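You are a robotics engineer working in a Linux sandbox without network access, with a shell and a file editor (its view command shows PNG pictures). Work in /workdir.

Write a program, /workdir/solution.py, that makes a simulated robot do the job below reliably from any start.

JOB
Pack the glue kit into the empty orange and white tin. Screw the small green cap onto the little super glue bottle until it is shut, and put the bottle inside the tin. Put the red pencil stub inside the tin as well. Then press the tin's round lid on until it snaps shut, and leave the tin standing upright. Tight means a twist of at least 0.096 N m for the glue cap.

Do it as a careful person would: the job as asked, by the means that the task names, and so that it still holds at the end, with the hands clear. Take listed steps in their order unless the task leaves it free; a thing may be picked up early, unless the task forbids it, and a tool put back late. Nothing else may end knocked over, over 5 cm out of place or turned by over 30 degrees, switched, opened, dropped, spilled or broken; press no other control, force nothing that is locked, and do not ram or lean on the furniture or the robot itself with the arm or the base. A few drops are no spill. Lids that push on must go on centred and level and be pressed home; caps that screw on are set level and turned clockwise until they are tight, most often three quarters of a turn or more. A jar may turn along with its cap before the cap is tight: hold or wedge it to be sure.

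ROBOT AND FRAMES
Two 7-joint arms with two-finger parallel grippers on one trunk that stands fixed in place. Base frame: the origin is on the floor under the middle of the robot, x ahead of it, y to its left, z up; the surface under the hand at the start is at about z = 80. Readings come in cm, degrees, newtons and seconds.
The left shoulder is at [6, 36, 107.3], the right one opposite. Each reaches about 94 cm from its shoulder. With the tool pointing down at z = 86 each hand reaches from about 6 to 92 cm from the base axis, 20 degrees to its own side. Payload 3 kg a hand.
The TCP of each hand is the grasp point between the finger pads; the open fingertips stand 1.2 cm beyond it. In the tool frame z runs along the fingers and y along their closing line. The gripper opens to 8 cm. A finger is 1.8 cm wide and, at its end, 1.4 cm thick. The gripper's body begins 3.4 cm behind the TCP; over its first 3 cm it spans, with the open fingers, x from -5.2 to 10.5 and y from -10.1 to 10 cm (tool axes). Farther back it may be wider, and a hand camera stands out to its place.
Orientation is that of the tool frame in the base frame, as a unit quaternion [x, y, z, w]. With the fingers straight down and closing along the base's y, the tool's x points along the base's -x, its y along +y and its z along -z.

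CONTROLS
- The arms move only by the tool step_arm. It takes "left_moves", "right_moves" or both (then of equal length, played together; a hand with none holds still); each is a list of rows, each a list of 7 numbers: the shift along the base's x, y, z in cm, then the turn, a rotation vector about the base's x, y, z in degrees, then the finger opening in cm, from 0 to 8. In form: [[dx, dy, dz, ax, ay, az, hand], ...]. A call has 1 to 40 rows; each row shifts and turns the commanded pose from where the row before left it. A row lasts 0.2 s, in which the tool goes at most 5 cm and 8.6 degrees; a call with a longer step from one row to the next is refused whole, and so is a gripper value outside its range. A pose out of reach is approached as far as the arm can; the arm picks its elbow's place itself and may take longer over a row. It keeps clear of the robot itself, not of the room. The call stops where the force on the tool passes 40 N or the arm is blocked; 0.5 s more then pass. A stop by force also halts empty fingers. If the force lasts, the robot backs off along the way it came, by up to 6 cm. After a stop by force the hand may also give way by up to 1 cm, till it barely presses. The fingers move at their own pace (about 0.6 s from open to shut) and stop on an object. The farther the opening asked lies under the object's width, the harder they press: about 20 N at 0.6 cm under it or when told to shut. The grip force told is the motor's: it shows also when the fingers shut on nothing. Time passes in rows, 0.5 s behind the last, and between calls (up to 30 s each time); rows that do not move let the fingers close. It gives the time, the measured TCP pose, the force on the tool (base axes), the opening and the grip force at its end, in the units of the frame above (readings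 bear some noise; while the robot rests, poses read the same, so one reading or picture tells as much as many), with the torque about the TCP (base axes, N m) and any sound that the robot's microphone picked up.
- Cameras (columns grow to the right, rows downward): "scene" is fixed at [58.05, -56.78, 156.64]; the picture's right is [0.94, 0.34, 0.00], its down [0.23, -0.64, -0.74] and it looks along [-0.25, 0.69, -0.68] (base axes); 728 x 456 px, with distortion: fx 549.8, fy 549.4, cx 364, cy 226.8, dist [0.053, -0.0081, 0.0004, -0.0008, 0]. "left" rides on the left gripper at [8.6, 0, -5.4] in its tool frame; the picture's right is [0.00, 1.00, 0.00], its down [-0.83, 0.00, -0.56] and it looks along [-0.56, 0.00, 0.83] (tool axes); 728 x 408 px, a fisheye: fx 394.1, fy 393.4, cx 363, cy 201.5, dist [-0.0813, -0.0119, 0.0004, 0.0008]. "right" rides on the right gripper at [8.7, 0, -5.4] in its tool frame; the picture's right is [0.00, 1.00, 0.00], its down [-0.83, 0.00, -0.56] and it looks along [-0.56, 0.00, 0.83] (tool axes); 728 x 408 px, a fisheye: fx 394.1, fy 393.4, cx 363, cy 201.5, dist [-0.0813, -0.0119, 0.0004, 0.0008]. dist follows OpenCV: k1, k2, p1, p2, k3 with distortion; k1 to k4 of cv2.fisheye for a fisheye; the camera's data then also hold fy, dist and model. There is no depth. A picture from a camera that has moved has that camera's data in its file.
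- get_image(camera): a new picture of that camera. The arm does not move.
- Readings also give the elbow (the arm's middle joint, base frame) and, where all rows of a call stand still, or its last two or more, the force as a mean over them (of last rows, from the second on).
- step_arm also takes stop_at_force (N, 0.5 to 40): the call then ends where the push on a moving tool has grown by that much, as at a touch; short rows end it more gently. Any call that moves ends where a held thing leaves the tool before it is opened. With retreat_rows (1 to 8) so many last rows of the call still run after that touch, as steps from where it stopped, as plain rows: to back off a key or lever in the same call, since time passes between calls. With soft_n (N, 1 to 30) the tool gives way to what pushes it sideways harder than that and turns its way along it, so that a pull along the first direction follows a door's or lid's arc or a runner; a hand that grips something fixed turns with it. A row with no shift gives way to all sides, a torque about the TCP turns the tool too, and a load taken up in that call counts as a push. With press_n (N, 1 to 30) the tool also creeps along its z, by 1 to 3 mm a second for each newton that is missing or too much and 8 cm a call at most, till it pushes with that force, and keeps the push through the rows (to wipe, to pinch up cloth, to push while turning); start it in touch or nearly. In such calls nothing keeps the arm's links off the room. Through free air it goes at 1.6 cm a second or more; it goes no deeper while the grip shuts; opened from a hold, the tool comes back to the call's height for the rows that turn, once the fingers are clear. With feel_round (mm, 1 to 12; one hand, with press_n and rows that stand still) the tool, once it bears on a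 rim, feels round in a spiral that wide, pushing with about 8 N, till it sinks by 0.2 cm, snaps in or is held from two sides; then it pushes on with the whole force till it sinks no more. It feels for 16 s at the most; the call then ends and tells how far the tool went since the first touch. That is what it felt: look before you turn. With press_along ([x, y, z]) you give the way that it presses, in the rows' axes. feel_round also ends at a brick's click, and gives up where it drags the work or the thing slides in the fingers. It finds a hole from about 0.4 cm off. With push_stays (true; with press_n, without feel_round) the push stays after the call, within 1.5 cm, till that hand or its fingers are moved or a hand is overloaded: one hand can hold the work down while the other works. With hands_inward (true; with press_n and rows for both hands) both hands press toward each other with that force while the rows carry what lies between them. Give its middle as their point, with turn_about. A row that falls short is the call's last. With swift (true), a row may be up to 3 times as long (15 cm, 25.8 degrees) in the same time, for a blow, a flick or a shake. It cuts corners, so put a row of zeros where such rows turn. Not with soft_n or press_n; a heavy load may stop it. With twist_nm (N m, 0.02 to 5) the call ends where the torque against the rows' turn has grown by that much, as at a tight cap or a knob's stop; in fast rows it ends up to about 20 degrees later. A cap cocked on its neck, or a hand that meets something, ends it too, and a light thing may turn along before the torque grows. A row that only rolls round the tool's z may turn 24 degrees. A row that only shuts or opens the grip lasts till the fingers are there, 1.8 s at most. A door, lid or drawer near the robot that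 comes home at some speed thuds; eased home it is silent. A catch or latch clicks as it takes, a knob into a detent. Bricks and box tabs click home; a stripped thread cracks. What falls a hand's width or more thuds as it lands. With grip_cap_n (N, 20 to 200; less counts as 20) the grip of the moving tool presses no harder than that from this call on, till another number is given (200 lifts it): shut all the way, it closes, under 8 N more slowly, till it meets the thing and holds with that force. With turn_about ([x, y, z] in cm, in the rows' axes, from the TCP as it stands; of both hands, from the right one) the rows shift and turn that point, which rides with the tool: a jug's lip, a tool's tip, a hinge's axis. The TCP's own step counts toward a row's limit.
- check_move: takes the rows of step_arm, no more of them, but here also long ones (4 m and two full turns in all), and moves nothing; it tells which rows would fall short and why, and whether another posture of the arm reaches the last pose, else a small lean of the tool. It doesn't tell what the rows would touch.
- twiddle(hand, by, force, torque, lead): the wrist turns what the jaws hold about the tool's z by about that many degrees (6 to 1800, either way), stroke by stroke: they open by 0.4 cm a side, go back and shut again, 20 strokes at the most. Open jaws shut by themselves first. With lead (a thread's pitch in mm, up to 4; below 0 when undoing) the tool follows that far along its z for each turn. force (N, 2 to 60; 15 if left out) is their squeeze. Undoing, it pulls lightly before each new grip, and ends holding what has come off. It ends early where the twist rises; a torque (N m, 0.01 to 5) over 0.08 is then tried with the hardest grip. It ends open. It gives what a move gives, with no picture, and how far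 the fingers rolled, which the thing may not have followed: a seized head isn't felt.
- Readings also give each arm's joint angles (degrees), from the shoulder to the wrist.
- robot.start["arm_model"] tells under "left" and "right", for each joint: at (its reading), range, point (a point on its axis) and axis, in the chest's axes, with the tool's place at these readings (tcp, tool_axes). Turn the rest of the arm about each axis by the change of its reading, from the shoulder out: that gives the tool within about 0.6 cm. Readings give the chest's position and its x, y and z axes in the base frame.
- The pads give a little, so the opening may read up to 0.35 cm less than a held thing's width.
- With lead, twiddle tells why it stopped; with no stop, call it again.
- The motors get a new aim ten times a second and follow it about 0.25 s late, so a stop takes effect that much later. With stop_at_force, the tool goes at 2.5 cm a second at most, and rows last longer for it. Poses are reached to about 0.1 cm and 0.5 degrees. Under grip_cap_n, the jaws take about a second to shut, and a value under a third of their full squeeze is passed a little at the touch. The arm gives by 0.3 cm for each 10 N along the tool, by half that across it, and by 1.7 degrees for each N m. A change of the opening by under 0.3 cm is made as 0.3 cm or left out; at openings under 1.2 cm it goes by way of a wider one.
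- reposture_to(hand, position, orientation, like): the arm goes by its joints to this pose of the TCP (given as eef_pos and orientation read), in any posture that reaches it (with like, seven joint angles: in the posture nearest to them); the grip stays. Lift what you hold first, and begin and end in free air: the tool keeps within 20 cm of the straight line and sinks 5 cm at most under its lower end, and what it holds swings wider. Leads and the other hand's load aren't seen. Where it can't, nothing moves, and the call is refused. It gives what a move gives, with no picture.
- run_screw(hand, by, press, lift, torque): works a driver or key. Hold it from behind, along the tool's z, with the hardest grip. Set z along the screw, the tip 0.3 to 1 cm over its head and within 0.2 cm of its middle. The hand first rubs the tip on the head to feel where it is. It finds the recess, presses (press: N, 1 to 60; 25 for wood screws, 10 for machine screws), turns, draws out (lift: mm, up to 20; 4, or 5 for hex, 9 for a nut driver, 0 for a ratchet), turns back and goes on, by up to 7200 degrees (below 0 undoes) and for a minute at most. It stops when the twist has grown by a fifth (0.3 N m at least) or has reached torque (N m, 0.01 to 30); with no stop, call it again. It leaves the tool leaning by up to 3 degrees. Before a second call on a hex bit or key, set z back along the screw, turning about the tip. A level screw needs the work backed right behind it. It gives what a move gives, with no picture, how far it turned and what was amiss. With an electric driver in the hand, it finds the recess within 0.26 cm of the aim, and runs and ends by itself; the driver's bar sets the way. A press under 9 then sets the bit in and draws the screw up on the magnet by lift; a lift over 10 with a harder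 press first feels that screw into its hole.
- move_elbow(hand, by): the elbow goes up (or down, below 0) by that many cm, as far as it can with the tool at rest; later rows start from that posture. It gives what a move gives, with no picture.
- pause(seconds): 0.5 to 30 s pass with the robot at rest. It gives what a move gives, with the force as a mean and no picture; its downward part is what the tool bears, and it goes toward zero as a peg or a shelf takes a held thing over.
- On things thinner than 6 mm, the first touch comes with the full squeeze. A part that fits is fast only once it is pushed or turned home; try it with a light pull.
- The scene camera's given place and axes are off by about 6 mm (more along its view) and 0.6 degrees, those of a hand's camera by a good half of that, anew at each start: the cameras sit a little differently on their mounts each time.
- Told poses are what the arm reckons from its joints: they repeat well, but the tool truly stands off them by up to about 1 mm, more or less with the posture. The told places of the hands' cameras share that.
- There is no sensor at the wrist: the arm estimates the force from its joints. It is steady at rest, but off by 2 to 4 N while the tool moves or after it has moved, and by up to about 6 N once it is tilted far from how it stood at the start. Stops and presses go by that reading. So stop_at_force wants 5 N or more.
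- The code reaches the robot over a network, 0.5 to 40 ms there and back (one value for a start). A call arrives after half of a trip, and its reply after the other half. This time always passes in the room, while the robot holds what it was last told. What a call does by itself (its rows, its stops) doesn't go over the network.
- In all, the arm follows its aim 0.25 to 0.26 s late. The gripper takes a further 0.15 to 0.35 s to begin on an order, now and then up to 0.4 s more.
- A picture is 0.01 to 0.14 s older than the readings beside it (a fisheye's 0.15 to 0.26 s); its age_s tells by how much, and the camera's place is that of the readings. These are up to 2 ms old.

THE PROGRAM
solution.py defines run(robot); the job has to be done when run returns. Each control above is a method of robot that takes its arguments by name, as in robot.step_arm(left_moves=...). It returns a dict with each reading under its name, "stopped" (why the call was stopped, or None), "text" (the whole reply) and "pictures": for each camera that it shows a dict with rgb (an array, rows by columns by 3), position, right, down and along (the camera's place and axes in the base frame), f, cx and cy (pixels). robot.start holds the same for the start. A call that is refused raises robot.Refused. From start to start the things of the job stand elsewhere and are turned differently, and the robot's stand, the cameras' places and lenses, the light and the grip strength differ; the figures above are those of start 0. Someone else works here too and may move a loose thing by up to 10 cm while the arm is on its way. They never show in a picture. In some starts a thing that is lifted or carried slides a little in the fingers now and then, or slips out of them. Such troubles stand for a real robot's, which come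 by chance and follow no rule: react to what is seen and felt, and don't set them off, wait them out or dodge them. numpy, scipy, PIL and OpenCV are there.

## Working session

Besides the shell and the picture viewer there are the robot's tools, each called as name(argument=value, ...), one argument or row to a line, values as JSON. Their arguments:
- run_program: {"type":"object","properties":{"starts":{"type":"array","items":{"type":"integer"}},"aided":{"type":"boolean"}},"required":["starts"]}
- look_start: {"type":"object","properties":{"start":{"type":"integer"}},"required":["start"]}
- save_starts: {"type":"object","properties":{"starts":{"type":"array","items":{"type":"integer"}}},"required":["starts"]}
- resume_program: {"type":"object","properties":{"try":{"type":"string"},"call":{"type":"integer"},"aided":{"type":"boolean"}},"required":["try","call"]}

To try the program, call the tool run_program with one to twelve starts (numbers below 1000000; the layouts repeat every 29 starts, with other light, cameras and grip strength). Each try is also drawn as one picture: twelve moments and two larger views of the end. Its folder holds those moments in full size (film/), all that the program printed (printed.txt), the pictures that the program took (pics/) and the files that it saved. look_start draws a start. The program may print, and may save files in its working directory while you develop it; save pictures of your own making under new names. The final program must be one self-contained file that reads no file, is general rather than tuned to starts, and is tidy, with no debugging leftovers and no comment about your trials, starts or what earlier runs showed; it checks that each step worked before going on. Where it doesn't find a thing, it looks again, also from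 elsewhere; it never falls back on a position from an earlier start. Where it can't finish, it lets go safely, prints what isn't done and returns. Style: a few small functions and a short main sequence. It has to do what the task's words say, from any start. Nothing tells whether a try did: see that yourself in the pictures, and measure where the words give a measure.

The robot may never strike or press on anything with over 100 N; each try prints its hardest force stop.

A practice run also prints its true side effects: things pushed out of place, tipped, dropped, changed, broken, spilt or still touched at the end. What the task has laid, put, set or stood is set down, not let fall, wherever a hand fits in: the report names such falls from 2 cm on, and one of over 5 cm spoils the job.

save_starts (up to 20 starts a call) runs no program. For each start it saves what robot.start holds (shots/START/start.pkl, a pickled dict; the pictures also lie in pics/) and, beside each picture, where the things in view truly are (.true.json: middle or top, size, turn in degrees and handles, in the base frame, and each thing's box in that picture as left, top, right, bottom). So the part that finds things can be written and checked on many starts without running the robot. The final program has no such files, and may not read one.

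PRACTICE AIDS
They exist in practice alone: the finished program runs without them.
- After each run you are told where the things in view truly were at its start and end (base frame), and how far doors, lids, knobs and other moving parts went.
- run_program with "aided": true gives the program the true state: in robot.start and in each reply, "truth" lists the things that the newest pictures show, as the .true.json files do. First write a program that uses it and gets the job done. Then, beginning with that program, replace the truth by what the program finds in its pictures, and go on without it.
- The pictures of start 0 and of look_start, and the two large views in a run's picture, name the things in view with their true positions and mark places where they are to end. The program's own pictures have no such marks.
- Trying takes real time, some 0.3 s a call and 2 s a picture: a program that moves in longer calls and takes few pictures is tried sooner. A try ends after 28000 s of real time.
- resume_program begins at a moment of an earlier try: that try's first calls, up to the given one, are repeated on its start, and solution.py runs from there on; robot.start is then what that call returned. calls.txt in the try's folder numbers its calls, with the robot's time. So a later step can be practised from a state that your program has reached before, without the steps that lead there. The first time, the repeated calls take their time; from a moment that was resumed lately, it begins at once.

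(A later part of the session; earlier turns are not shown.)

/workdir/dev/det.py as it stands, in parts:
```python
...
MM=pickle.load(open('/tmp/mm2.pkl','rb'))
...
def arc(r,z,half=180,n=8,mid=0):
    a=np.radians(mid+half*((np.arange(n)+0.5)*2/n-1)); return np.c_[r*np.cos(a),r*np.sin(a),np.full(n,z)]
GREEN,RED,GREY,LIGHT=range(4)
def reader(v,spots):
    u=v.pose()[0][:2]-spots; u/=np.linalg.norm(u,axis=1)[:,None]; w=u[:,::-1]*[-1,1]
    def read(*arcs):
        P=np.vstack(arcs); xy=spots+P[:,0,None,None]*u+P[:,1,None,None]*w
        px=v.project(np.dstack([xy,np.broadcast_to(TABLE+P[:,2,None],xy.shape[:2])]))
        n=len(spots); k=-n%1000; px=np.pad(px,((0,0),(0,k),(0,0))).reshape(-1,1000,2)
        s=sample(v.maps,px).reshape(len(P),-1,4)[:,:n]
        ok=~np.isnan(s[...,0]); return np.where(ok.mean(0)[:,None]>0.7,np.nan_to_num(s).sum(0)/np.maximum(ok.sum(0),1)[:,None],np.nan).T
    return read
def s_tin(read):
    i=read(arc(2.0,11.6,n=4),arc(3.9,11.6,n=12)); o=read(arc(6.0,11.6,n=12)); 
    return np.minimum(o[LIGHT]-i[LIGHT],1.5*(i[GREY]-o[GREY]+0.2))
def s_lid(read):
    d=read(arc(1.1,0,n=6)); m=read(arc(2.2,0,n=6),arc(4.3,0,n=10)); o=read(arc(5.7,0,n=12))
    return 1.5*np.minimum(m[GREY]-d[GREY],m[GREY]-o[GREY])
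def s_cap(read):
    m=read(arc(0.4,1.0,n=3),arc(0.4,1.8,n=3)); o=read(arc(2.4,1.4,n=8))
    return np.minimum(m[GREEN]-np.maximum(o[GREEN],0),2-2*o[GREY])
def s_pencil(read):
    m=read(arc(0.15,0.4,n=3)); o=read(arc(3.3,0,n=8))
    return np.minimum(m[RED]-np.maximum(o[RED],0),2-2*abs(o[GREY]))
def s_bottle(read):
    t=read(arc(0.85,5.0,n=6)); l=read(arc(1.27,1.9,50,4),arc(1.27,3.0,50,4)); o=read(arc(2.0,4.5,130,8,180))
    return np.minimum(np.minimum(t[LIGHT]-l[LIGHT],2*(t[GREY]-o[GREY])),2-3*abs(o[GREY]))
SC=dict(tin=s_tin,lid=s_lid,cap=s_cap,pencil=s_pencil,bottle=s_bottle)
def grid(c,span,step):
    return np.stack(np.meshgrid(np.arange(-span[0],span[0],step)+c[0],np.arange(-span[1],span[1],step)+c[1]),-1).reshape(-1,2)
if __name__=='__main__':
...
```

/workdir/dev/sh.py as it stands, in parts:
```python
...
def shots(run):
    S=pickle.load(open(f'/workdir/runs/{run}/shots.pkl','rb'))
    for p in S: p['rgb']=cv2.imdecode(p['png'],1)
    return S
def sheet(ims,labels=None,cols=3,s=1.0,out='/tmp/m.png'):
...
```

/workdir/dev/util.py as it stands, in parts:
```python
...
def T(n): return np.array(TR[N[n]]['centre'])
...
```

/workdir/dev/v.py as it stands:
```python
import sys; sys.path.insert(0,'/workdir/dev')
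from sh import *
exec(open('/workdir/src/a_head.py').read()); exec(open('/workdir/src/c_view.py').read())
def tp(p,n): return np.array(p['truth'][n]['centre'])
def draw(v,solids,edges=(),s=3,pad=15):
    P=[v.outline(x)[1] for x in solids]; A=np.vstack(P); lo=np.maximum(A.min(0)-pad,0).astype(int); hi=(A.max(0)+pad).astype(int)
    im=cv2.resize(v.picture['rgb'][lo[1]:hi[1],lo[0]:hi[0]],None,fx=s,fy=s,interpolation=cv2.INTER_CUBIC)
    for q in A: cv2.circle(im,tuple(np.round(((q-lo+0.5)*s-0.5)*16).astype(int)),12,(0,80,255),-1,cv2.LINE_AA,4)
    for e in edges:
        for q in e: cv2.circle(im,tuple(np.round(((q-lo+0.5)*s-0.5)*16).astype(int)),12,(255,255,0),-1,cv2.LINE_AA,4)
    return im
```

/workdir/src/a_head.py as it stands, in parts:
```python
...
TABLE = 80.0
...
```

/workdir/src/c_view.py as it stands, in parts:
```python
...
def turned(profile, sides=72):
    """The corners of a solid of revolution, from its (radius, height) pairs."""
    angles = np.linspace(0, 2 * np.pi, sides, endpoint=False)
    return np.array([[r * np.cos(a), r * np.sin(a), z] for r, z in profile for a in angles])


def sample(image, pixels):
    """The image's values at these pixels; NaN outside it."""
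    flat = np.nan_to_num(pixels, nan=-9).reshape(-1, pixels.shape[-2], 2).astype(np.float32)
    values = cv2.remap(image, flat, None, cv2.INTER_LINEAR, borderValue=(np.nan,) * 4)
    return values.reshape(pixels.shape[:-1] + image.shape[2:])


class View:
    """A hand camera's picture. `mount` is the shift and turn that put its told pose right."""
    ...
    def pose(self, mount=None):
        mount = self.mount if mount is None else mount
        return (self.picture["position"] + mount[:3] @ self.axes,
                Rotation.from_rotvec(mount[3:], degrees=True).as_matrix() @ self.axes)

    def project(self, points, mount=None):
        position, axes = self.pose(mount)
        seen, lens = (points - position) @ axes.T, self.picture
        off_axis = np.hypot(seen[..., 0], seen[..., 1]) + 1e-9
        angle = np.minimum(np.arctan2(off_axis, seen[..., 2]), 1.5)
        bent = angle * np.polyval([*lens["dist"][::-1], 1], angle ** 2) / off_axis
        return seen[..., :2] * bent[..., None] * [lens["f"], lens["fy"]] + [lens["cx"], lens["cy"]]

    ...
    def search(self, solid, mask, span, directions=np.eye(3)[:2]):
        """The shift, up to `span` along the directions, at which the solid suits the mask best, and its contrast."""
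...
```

View /tmp/m.png

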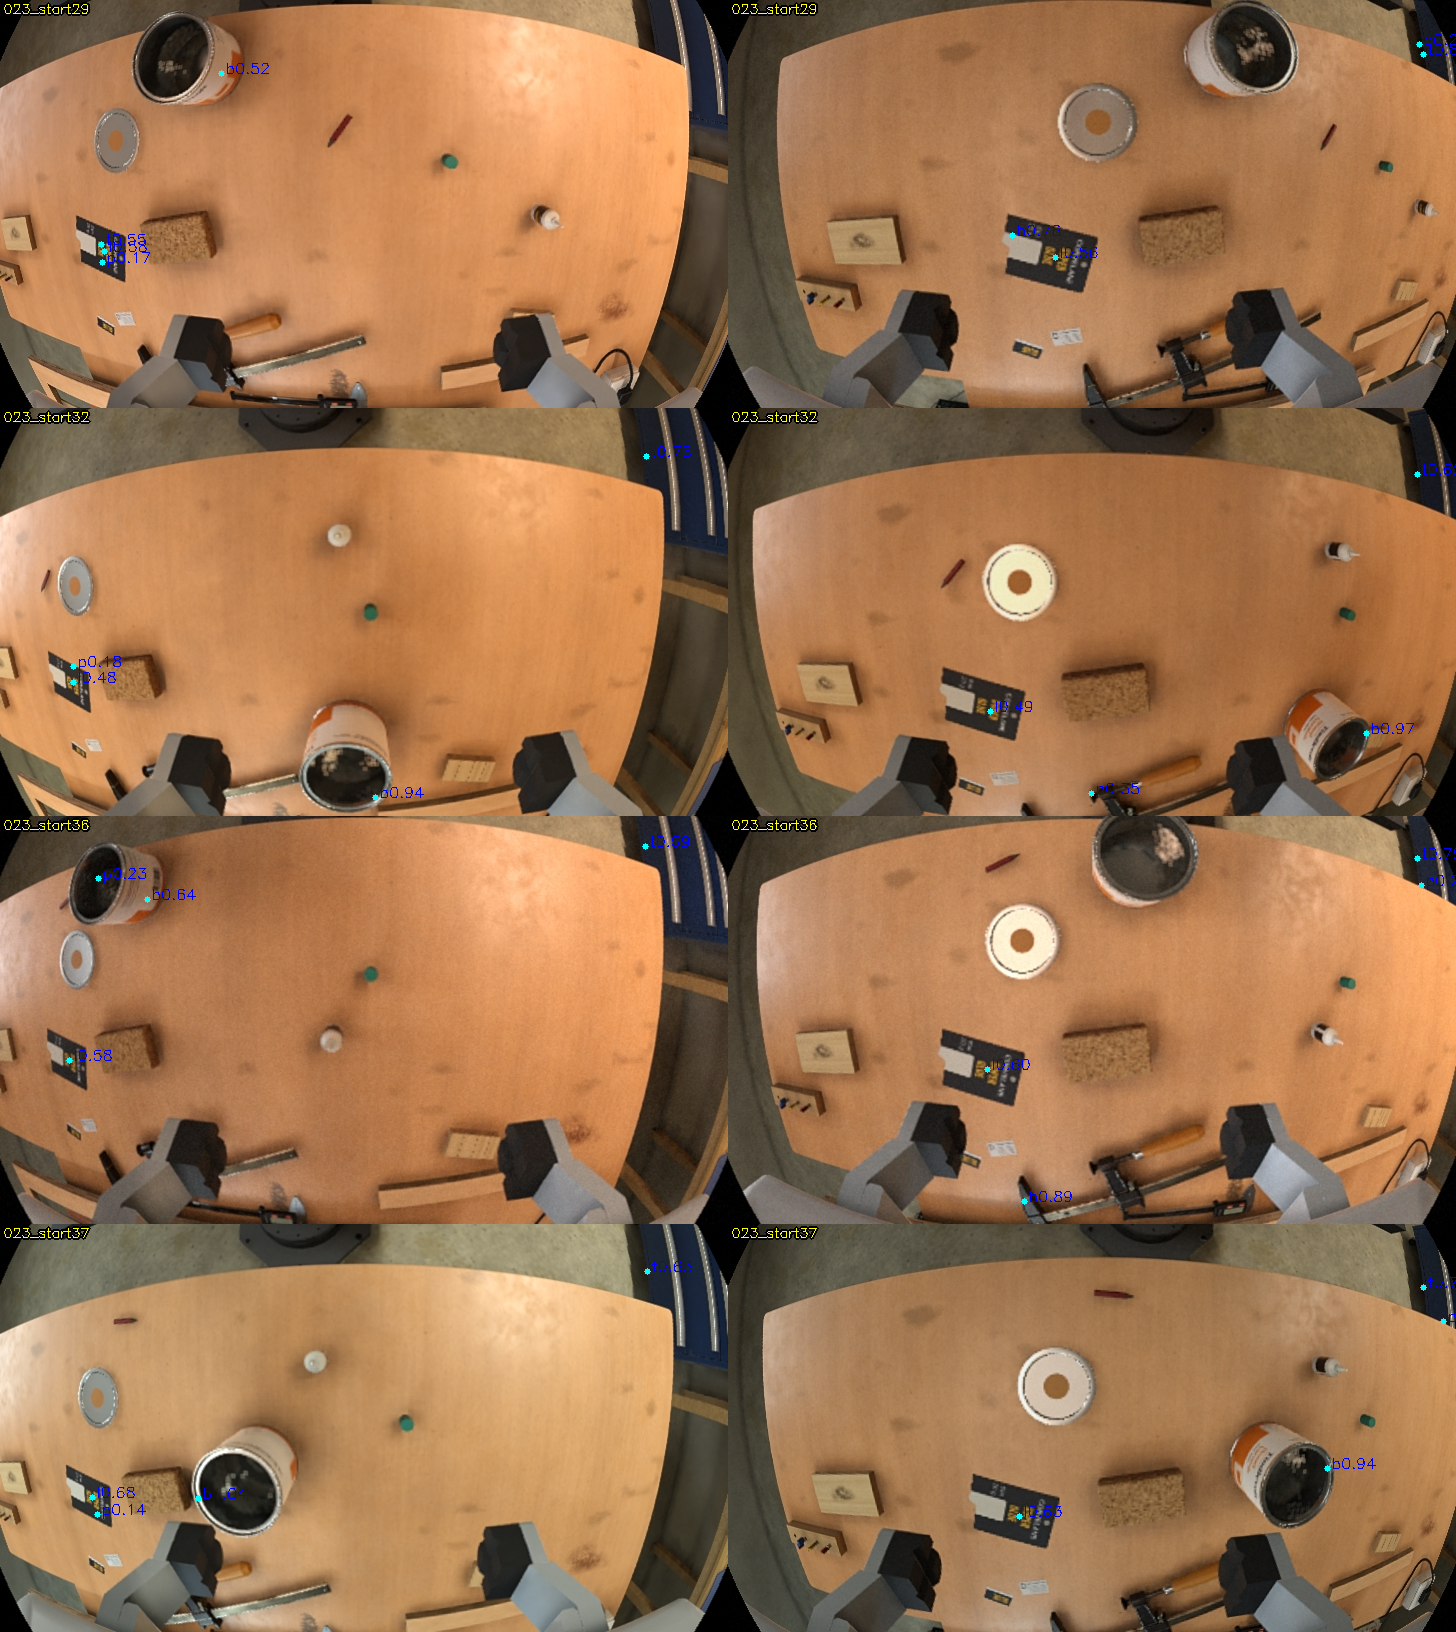

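```bash
cd /workdir/dev; python3 - <<'E'
s=open('det.py').read()
a=s.index('def reader'); b=s.index('SC=dict')
s=s[:a]+'''def reader(v,spots):
    u=v.pose()[0][:2]-spots; u/=np.linalg.norm(u,axis=1)[:,None]+1e-9; w=u[:,::-1]*[-1,1]
    def read(*arcs):
        P=np.vstack(arcs); xy=spots+P[:,0,None,None]*u+P[:,1,None,None]*w
        px=v.project(np.dstack([xy,np.broadcast_to(TABLE+P[:,2,None],xy.shape[:2])]))
        n=len(spots); k=-n%1000; px=np.pad(px,((0,0),(0,k),(0,0))).reshape(-1,1000,2)
        return sample(v.maps,px).reshape(len(P),-1,4)[:,:n].transpose(2,0,1)
    return read
def most(x,share=0.75):
    x=np.sort(x,0); n=np.sum(~np.isnan(x),0)
    return np.where(n>=0.6*len(x),np.take_along_axis(x,((1-share)*n).astype(int)[None].clip(0,len(x)-1),0)[0],np.nan)
def s_tin(read):
    i=read(arc(4.0,11.6,n=16)); o=read(arc(5.9,11.6,n=16)); m=read(arc(2.5,11.6,n=8))
    return np.min([1.5*most(o[LIGHT]-i[LIGHT],0.7),2*most(i[GREY]),2*most(m[GREY])],0)
def s_lid(read):
    d=read(arc(1.1,0,n=6)); m=read(arc(2.3,0,n=8),arc(4.3,0,n=12)); o=read(arc(5.7,0,n=12))
    return 2*(most(m[GREY],0.85)+np.minimum(most(-d[GREY],0.8),most(-o[GREY],0.7)))
def s_cap(read):
    m=read(arc(0.4,1.0,n=3),arc(0.4,1.8,n=3)); o=read(arc(2.4,1.4,n=8))
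    return np.minimum(m[GREEN].mean(0),2+2*most(-abs(o[GREY]),0.5))
def s_pencil(read):
    m=read(arc(0.15,0.4,n=3)); o=read(arc(3.3,0,n=8))
    return np.minimum(m[RED].mean(0),2+4*most(-abs(o[GREY]),0.45))
def s_bottle(read):
    t=read(arc(0.8,5.0,n=6)); l=read(arc(1.27,1.9,50,4),arc(1.27,3.0,50,4)); o=read(arc(2.0,4.5,130,8,180),arc(2.1,2.0,n=2))
    return np.min([0.5+most(t[LIGHT])+most(-l[LIGHT],0.6),3*(most(t[GREY])+most(-abs(o[GREY]),0.8)),2+3*most(t[LIGHT])],0)
'''+s[b:]
open('det.py','w').write(s)
E
time python3 det.py
```

```text
_start5 tin  1.16/0.84  1.23/0.72 lid  1.07/0.15  1.17/0.01 cap  1.26/0.24  1.18/0.19 pen  0.65/0.16  0.88/0.35 bot  0.98/0.68  1.49/0.40
_start6 tin  1.06/0.77  0.93/0.66 lid  0.66/0.23  1.02/0.34 cap  1.22/0.29  1.20/0.21 pen  0.91/0.20  1.15/0.35 bot  1.13/0.69  1.18/0.62
_start7 tin  1.04/1.03  0.80/0.60 lid  0.31/0.48  1.01/0.53 cap  1.15/0.33  1.21/0.19 pen  0.10/0.24  1.01/0.50 bot  1.25/0.67  1.12/0.60
_start8 tin  1.03/0.59  1.12/0.46 lid  1.02/0.26  1.06/0.00 cap  1.26/0.23  1.27/0.19 pen  0.62/0.17  1.12/0.39 bot  1.04/1.44  1.10/0.47
_start9 tin  0.94/0.20  0.98/0.63 lid  1.02/0.12  0.97/0.01 cap  1.23/0.29  1.07/0.20 pen  0.93/0.20  0.74/0.49 bot  0.59/0.29  1.41/0.38
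start10 tin  1.07/0.71  0.99/0.66 lid  1.04/0.31  0.91/-0.01 cap  1.24/0.22  1.07/0.20 pen  0.64/0.17  0.93/0.34 bot  0.97/0.35  0.68/0.46
start11 tin  1.20/0.23  1.02/0.71 lid  1.11/0.23  1.07/-0.01 cap  1.25/0.27  0.11/0.24 pen  1.10/0.18  0.72/0.37 bot  1.07/0.70  1.23/0.47
start12 tin  1.10/0.71  0.99/0.57 lid  1.19/0.31  1.09/0.37 cap  1.14/0.21  1.02/0.19 pen  0.97/0.18  1.18/0.33 bot  0.96/0.72  1.10/0.58
start13 tin  1.23/0.29  1.14/0.30 lid  0.66/0.03  1.43/0.41 cap  1.21/0.27  1.20/0.14 pen  1.09/0.34  0.78/0.31 bot  1.51/0.70  1.31/0.64
start14 tin  0.99/0.10  1.02/0.59 lid  1.21/0.24  1.08/0.60 cap  1.26/0.22  1.12/0.22 pen  1.00/0.16  0.82/0.33 bot  1.02/0.29  0.69/0.40
start29 tin  1.02/0.26  0.91/0.57 lid  1.21/0.33  1.06/0.00 cap  1.05/0.21  1.03/0.23 pen  1.02/0.18  0.75/0.29 bot  1.32/0.43  0.60/0.58
start30 tin  1.11/0.24  1.16/0.69 lid  0.96/0.19  1.02/0.49 cap  1.10/0.19  1.13/0.23 pen  0.65/0.18  1.06/0.34 bot  1.04/0.69  1.46/0.70
start31 tin  1.06/0.40  1.23/0.39 lid  1.02/0.43  1.41/0.62 cap  1.20/0.18  0.01/0.22 pen  0.89/0.17  0.66/0.47 bot  1.33/0.63  1.22/0.65
start32 tin  1.04/0.79 -1.00/0.32 lid  1.04/0.41  1.28/0.56 cap  1.20/0.24  1.11/0.23 pen  0.55/0.24  0.77/0.42 bot  0.79/0.35  1.55/0.62
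start36 tin  1.16/0.87  1.03/0.86 lid  1.08/0.23  1.26/0.39 cap  1.19/0.29  1.06/0.21 pen  0.45/0.25  0.90/0.38 bot  1.30/0.72  1.04/0.65
start37 tin  1.39/0.15  1.34/0.40 lid  1.43/0.58  1.25/0.00 cap  1.25/0.19  1.15/0.21 pen  0.71/0.14  1.02/0.32 bot  0.97/0.33  1.64/0.63
start42 tin  1.40/0.29  1.35/0.12 lid  1.05/0.18  1.37/0.01 cap  1.17/0.25  1.14/0.16 pen  1.02/0.60  0.83/0.37 bot  1.56/0.76  1.07/0.46
start43 tin  1.01/0.29  1.24/0.93 lid  1.00/0.34  1.32/0.17 cap  1.12/0.26  1.04/0.20 pen  1.00/0.26  0.71/0.41 bot  1.07/0.52  1.06/0.50
real	0m45.834s
user	1m1.142s
sys	0m8.535s
```

```bash
cd /workdir/dev; cat > t10.py <<'E'
from det import *
CAP=turned([(.81,0),(.81,2.71),(.77,2.75)])
BOT=[turned([(1.27,1.22),(1.27,3.75)]),turned([(1.27,3.75),(1.27,4.49),(1.15,4.75),(0.6,5.3),(0.55,5.8)]),turned([(.31,6.2),(.115,7.79)])]
FL=Rotation.from_euler('y',180,degrees=True)
ims=[];L=[]
for r in NEW[1:]:
    S=shots(r); print(r); k=0
    for p in S:
        if p['tag'] in('cap gripped','cap lifted','bottle','cap carried','cap over','cap on','cap hung') or (p['tag']=='cap' and p['tcp'][2]<83):
            k+=1
            if k>12: break
            v=View(p,MM[r]['left']); R=Rotation.from_quat(p['quat']); fr=R*FL; c0=p['tcp']+R.apply([0,0,2.8])
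            sh,sc=v.search(fr.apply(CAP)+c0,np.clip(-v.hue*2,0,1),0.9,fr.as_matrix().T[[0,2]])
            q,f,share=fit([v],[CAP],c0+sh,fr,(0.5,0.2,0.5,0.5,4))
            t=p['truth']['cap']; tc=R.inv().apply(np.array(t['centre'])-p['tcp']); mc=R.inv().apply(q+f.apply([0,0,1.38])-p['tcp'])
            s=f"  {p['tag']:12s} sc {sc:.2f} share {share:.2f} foot {np.round(R.inv().apply(q-p['tcp']),2)} lean {np.round((fr.inv()*f).as_rotvec(degrees=True)[:2],1)} mid-truth {np.round(mc-tc,2)} tilt {t['tilt']}"
            if p['tag'] in('cap over','cap on','cap hung','cap carried'):
                b=tp(p,'bottle'); b[2]=80; qb=fit([v],BOT[:2],b)[0]; s+=f" | off {np.round(R.inv().apply(q-qb)[:2],2)} z {q[2]:.2f} {t['foot_top_z'][0]}"
            print(s)
E
python3 t10.py
```

```text
023_start30
  cap          sc 0.90 share 0.97 foot [0.04 0.02 2.72] lean [ 0.1 -2. ] mid-truth [ 0.08  0.05 -0.04] tilt 0
  cap gripped  sc 0.89 share 0.72 foot [0.03 0.01 2.75] lean [-0.1 -0.2] mid-truth [ 0.02  0.04 -0.01] tilt 1
  cap lifted   sc 0.93 share 0.72 foot [ 0.04 -0.    2.74] lean [-0.4 -0.3] mid-truth [0.03 0.01 0.03] tilt 1
  bottle       sc 0.68 share 0.79 foot [ 0.04 -0.04  2.74] lean [-0.8 -2.6] mid-truth [ 0.1   0.03 -0.06] tilt 1
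  bottle       sc 0.70 share 0.72 foot [ 0.03 -0.01  2.74] lean [-0.   0.2] mid-truth [-0.01 -0.01 -0.02] tilt 1
  bottle       sc 0.96 share 0.82 foot [0.06 0.01 2.66] lean [-0.  -5.3] mid-truth [ 0.18 -0.03 -0.07] tilt 1
  cap carried  sc 0.95 share 0.81 foot [0.06 0.01 2.67] lean [-0.  -4.9] mid-truth [ 0.16 -0.03 -0.06] tilt 1 | off [ 0.09 -0.07] z 88.99 88.9
  cap over     sc 0.93 share 0.74 foot [0.1  0.02 2.66] lean [-0. -5.] mid-truth [ 0.17  0.   -0.11] tilt 1 | off [ 0.02 -0.01] z 86.54 86.4
  cap on       sc 0.94 share 0.77 foot [0.06 0.01 2.72] lean [-0.6 -3.4] mid-truth [ 0.13  0.   -0.01] tilt 0 | off [0.03 0.01] z 85.63 85.5
023_start31
  cap          sc 0.79 share 0.97 foot [-0.01  0.04  2.71] lean [ 0.  -2.1] mid-truth [ 0.06  0.02 -0.03] tilt 0
  cap gripped  sc 0.73 share 0.64 foot [-0.03  0.02  2.75] lean [-0.   0.1] mid-truth [-0.01  0.01  0.01] tilt 0
  cap lifted   sc 0.73 share 0.69 foot [0.   0.04 2.74] lean [-0.1 -0.1] mid-truth [-0.01  0.03 -0.04] tilt 0
  bottle       sc 0.50 share 0.69 foot [-0.01  0.03  2.7 ] lean [-0.  -1.1] mid-truth [ 0.07 -0.02  0.  ] tilt 0
  bottle       sc 0.73 share 0.66 foot [-0.04  0.    2.78] lean [-0.8  0.9] mid-truth [-0.02  0.    0.03] tilt 0
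  bottle       sc 0.95 share 0.75 foot [ 0.06 -0.03  2.6 ] lean [-0.8 -5.9] mid-truth [ 0.19  0.02 -0.1 ] tilt 0
  cap carried  sc 0.97 share 0.78 foot [ 0.07 -0.03  2.59] lean [-0.8 -6.1] mid-truth [ 0.2   0.01 -0.11] tilt 0 | off [0.07 0.07] z 89.04 88.9
  cap over     sc 0.91 share 0.76 foot [0.04 0.   2.64] lean [-0.8 -5.6] mid-truth [ 0.27  0.03 -0.08] tilt 1 | off [-0.07  0.02] z 86.60 86.5
  cap on       sc 0.95 share 0.77 foot [ 0.1  -0.02  2.6 ] lean [-0.8 -5.9] mid-truth [ 0.22 -0.04 -0.15] tilt 1 | off [-0.04 -0.05] z 85.97 85.8
  cap hung     sc 0.89 share 0.75 foot [0.03 0.02 2.74] lean [-0.  -0.7] mid-truth [ 0.01 -0.02 -0.02] tilt 0 | off [-0.06  0.14] z 86.44 86.4
  cap on       sc 0.95 share 0.76 foot [ 0.01 -0.02  2.6 ] lean [-0.9 -5.3] mid-truth [ 0.2  -0.06 -0.14] tilt 0 | off [ 0.03 -0.01] z 85.97 85.8
  cap hung     sc 0.81 share 0.78 foot [-0.04  0.03  2.72] lean [-0.1 -0.4] mid-truth [ 0.08 -0.02 -0.02] tilt 0 | off [-0.11  0.01] z 86.44 86.4
023_start32
  cap          sc 0.76 share 0.89 foot [ 0.02 -0.03  2.63] lean [-0. -2.] mid-truth [ 0.07  0.03 -0.1 ] tilt 0
  cap gripped  sc 0.51 share 0.82 foot [0.1  0.06 2.75] lean [ 0.1 -4.4] mid-truth [ 0.17  0.11 -0.14] tilt 1
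  cap lifted   sc 0.50 share 0.74 foot [0.06 0.06 2.76] lean [ 0.  -3.4] mid-truth [ 0.17  0.06 -0.13] tilt 2
  bottle       sc 0.63 share 0.73 foot [0.02 0.04 2.76] lean [ 0.1 -5.3] mid-truth [ 0.18  0.04 -0.13] tilt 1
  bottle       sc 0.70 share 0.80 foot [0.08 0.01 2.74] lean [ 0.  -4.5] mid-truth [ 0.13  0.09 -0.1 ] tilt 1
  bottle       sc 0.91 share 0.78 foot [0.06 0.04 2.71] lean [ 0.3 -5.7] mid-truth [ 0.17 -0.01 -0.1 ] tilt 1
  cap carried  sc 0.87 share 0.77 foot [0.07 0.05 2.71] lean [ 0.4 -5.7] mid-truth [ 0.17 -0.   -0.1 ] tilt 1 | off [0.13 0.14] z 88.93 88.7
  cap over     sc 0.94 share 0.78 foot [0.07 0.02 2.74] lean [ 0.2 -5.7] mid-truth [ 0.16 -0.05 -0.1 ] tilt 1 | off [0.12 0.1 ] z 86.63 86.5
  cap on       sc 0.86 share 0.79 foot [0.08 0.05 2.73] lean [ 0.3 -5.4] mid-truth [ 0.17 -0.03 -0.11] tilt 1 | off [0.15 0.05] z 85.94 85.8
  cap hung     sc 0.81 share 0.77 foot [0.08 0.06 2.74] lean [ 0.2 -5.6] mid-truth [ 0.16 -0.02 -0.09] tilt 1 | off [0.12 0.12] z 86.62 86.4
  cap on       sc 0.86 share 0.78 foot [0.08 0.04 2.74] lean [ 0.1 -5.4] mid-truth [ 0.16 -0.08 -0.15] tilt 1 | off [0.13 0.07] z 85.97 85.8
  cap hung     sc 0.91 share 0.78 foot [0.08 0.03 2.74] lean [ 0.1 -5.7] mid-truth [ 0.25 -0.06 -0.12] tilt 1 | off [0.08 0.13] z 86.54 86.4
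023_start36
  cap          sc 0.75 share 0.96 foot [0.07 0.01 2.69] lean [ 0.  -2.5] mid-truth [ 0.1  -0.   -0.05] tilt 0
  cap gripped  sc 0.68 share 0.74 foot [0.09 0.03 2.65] lean [-0.  -3.8] mid-truth [ 0.14  0.02 -0.09] tilt 0
  cap lifted   sc 0.71 share 0.72 foot [0.14 0.01 2.63] lean [-0.1 -4.1] mid-truth [ 0.21 -0.01 -0.13] tilt 0
  bottle       sc 0.64 share 0.72 foot [ 0.09 -0.    2.65] lean [ 0.1 -5.3] mid-truth [ 0.24  0.01 -0.12] tilt 0
  bottle       sc 0.69 share 0.71 foot [0.13 0.01 2.63] lean [-0.1 -4.5] mid-truth [ 0.18  0.06 -0.09] tilt 0
  bottle       sc 0.81 share 0.76 foot [0.16 0.05 2.55] lean [ 0.  -7.4] mid-truth [ 0.3   0.01 -0.22] tilt 0
  cap carried  sc 0.84 share 0.78 foot [0.16 0.05 2.56] lean [ 0. -7.] mid-truth [ 0.29  0.01 -0.21] tilt 0 | off [0.11 0.14] z 89.04 88.8
  cap over     sc 0.90 share 0.83 foot [0.12 0.03 2.58] lean [ 0.1 -7.2] mid-truth [ 0.3   0.03 -0.1 ] tilt 0 | off [ 0.1  -0.05] z 86.73 86.6
  cap on       sc 0.93 share 0.80 foot [0.14 0.03 2.57] lean [ 0.1 -7.2] mid-truth [ 0.32 -0.04 -0.13] tilt 0 | off [ 0.19 -0.01] z 85.76 85.5
023_start37
  cap          sc 0.82 share 1.00 foot [0.   0.03 2.65] lean [-0.4 -2.6] mid-truth [ 0.08  0.07 -0.1 ] tilt 0
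  cap gripped  sc 0.83 share 0.78 foot [-0.03  0.01  2.71] lean [-0.   0.1] mid-truth [-0.01  0.03 -0.04] tilt 0
  cap lifted   sc 0.85 share 0.72 foot [0.01 0.03 2.6 ] lean [ 0.  -3.4] mid-truth [ 0.12  0.07 -0.15] tilt 0
  bottle       sc 0.72 share 0.78 foot [-0.01  0.06  2.71] lean [ 0.  -0.6] mid-truth [ 0.1   0.06 -0.  ] tilt 0
  bottle       sc 0.69 share 0.80 foot [-0.01  0.05  2.66] lean [ 1.4 -1.5] mid-truth [ 0.08  0.07 -0.06] tilt 0
  bottle       sc 0.93 share 0.76 foot [0.05 0.04 2.56] lean [ 0.2 -5.8] mid-truth [ 0.17  0.03 -0.18] tilt 0
  cap carried  sc 0.93 share 0.76 foot [0.05 0.04 2.55] lean [ 0.2 -5.9] mid-truth [ 0.17  0.03 -0.19] tilt 0 | off [0.22 0.02] z 89.02 88.8
  cap over     sc 0.89 share 0.77 foot [ 0.1  -0.01  2.53] lean [ 0.1 -5.9] mid-truth [ 0.19 -0.01 -0.16] tilt 1 | off [ 0.07 -0.02] z 86.79 86.6
  cap on       sc 0.94 share 0.76 foot [0.08 0.04 2.55] lean [ 0.3 -5.4] mid-truth [ 0.18  0.01 -0.13] tilt 0 | off [0.13 0.03] z 85.75 85.5
023_start42
  cap          sc 0.80 share 0.99 foot [ 0.1  -0.05  2.67] lean [ 0.  -1.9] mid-truth [ 0.16 -0.03 -0.1 ] tilt 0
  cap gripped  sc 0.76 share 0.78 foot [ 0.08 -0.01  2.7 ] lean [-0. -0.] mid-truth [ 0.09  0.01 -0.07] tilt 0
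  cap lifted   sc 0.74 share 0.76 foot [0.03 0.02 2.71] lean [-0.  -0.5] mid-truth [ 0.05  0.02 -0.02] tilt 0
  bottle       sc 0.77 share 0.72 foot [0.04 0.01 2.74] lean [-0.  -0.1] mid-truth [0.03 0.03 0.02] tilt 0
  bottle       sc 0.81 share 0.77 foot [0.05 0.04 2.7 ] lean [-0.  -0.2] mid-truth [ 0.11  0.02 -0.07] tilt 0
  bottle       sc 0.91 share 0.83 foot [0.11 0.03 2.58] lean [-0.1 -5.1] mid-truth [ 0.27  0.04 -0.23] tilt 0
  cap carried  sc 0.91 share 0.81 foot [0.11 0.03 2.58] lean [-0.1 -5.1] mid-truth [ 0.27  0.04 -0.23] tilt 0 | off [-0.    0.01] z 89.05 88.8
  cap over     sc 0.96 share 0.81 foot [ 0.12 -0.02  2.55] lean [-0.4 -4.9] mid-truth [ 0.27  0.01 -0.2 ] tilt 0 | off [0.12 0.02] z 86.82 86.6
  cap on       sc 0.96 share 0.82 foot [0.13 0.   2.56] lean [-0.2 -5.2] mid-truth [ 0.3   0.04 -0.14] tilt 0 | off [0.27 0.01] z 85.97 85.8
  cap hung     sc 0.96 share 0.78 foot [0.12 0.01 2.57] lean [-0.3 -5. ] mid-truth [ 0.26  0.08 -0.21] tilt 0 | off [ 0.11 -0.02] z 86.73 86.5
  cap on       sc 0.96 share 0.81 foot [ 0.14 -0.    2.54] lean [-0.3 -5.4] mid-truth [ 0.29  0.08 -0.16] tilt 0 | off [0.15 0.02] z 85.78 85.5
023_start43
  cap          sc 0.80 share 1.00 foot [ 0.06 -0.06  2.65] lean [-0.1 -2.7] mid-truth [ 0.13 -0.02 -0.12] tilt 0
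  cap gripped  sc 0.71 share 0.75 foot [0.15 0.03 2.52] lean [ 0.  -6.6] mid-truth [ 0.29 -0.04 -0.25] tilt 0
  cap lifted   sc 0.78 share 0.80 foot [0.08 0.02 2.76] lean [-0.1 -5.3] mid-truth [ 0.22 -0.04 -0.16] tilt 0
  bottle       sc 0.67 share 0.75 foot [0.06 0.   2.91] lean [-0.  -2.9] mid-truth [ 0.11  0.02 -0.09] tilt 0
  bottle       sc 0.85 share 0.74 foot [0.01 0.02 3.19] lean [-0.2 -2.1] mid-truth [ 0.1   0.01 -0.15] tilt 1
  bottle       sc 0.93 share 0.81 foot [0.07 0.01 3.38] lean [-0.  -3.7] mid-truth [ 0.27  0.02 -0.17] tilt 1
  cap carried  sc 0.93 share 0.82 foot [0.08 0.01 3.36] lean [ 0.  -3.9] mid-truth [ 0.29  0.02 -0.18] tilt 1 | off [ 0.03 -0.02] z 88.21 88.0
  cap over     sc 0.95 share 0.80 foot [0.04 0.   3.39] lean [ 0.  -3.7] mid-truth [ 0.2  -0.03 -0.18] tilt 1 | off [ 0.18 -0.06] z 86.70 86.5
  cap on       sc 0.95 share 0.82 foot [ 0.03 -0.01  3.41] lean [-0.  -3.3] mid-truth [ 0.24 -0.04 -0.15] tilt 1 | off [0.22 0.  ] z 85.87 85.7
  cap hung     sc 0.93 share 0.81 foot [ 0.04 -0.03  3.38] lean [-0.  -3.2] mid-truth [ 0.22 -0.03 -0.17] tilt 1 | off [ 0.1 -0. ] z 86.69 86.5
  cap on       sc 0.95 share 0.81 foot [ 0.06 -0.02  3.34] lean [-0.  -4.4] mid-truth [ 0.24  0.01 -0.14] tilt 0 | off [ 0.16 -0.03] z 85.76 85.5
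```

```bash
cd /workdir/dev; cat > t11.py <<'E'
from det import *
CAP=turned([(.81,0),(.81,2.71),(.77,2.75)])
ims=[];L=[]
for r in ['023_start42','023_start36']:
    S=shots(r); P=[p for p in S if p['tag']=='cap']; V=[View(p,MM[r]['left']) for p in P]; c=tp(P[0],'cap'); c[2]=80; q=fit(V,[CAP],c)[0]
    ims.append(draw(V[-1],[CAP+q],s=6,pad=8)); p0=P[-1]; loc=Rotation.from_quat(p0['quat']).inv().apply(CAP+q-p0['tcp'])
    for p in [p for p in S if p['tag'] in('cap gripped','cap carried','cap on')][:3]:
        v=View(p,MM[r]['left']); ims.append(draw(v,[Rotation.from_quat(p['quat']).apply(loc)+p['tcp']],s=6,pad=8))
sheet(ims,None,4,0.9)
E
python3 t11.py
```

```text
(no output)
```

View /tmp/m.png

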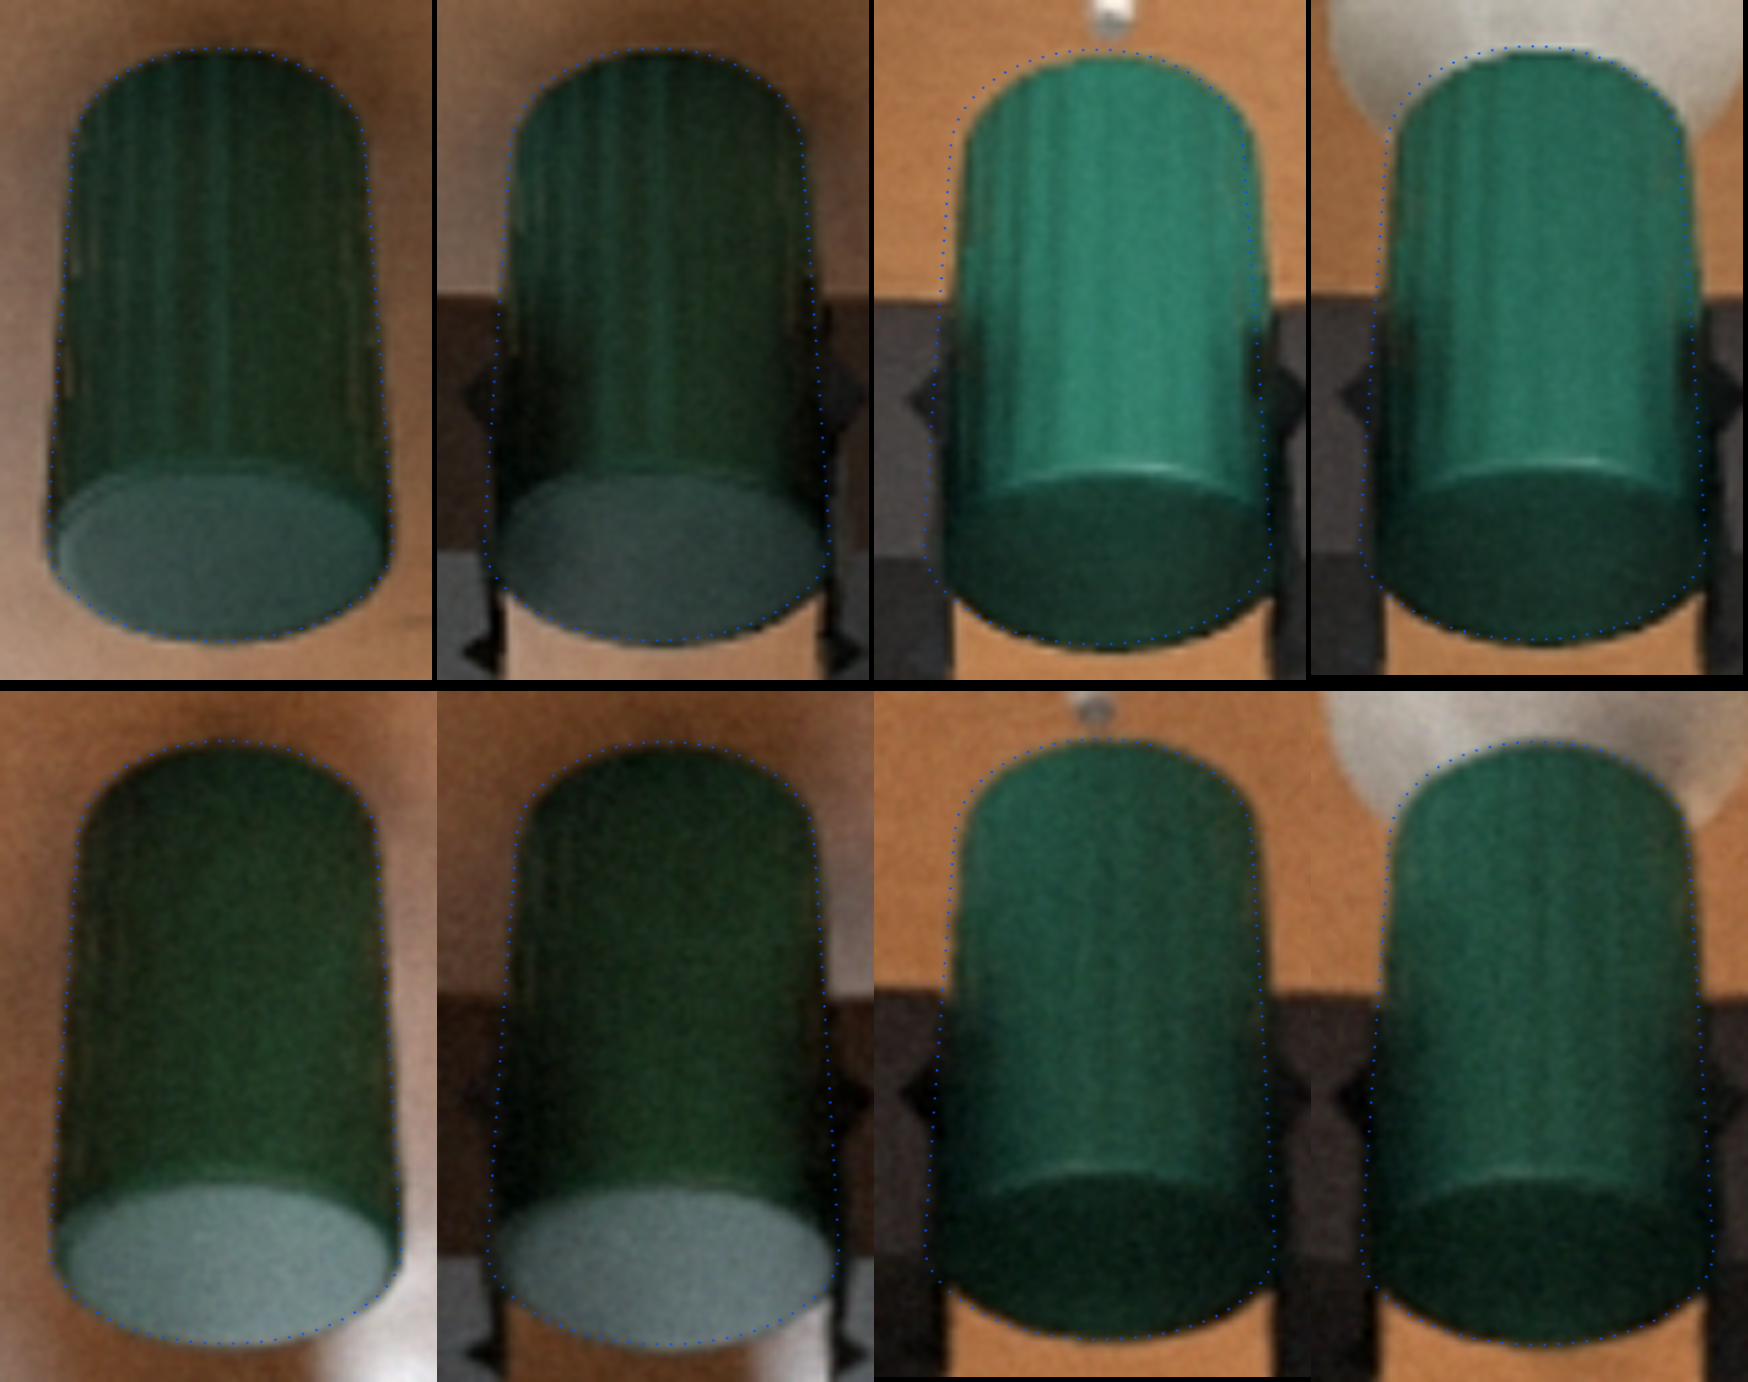

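```bash
cd /workdir/dev; cat > t12.py <<'E'
from v import *
ims=[];L=[]
for r in ['023_start42','023_start31']:
    S=shots(r)
    for p in S:
        if p['tag'] in('tin near','inside') or (p['tag'] in('lid between','lid up','lid over','lid near') and (r[-2:]=='42' or p['tag']=='lid near')): ims.append(p['rgb']); L.append(r[-2:]+p['tag']+p['cam'])
sheet(ims,L,4,0.62)
E
python3 t12.py
```

```text
(no output)
```

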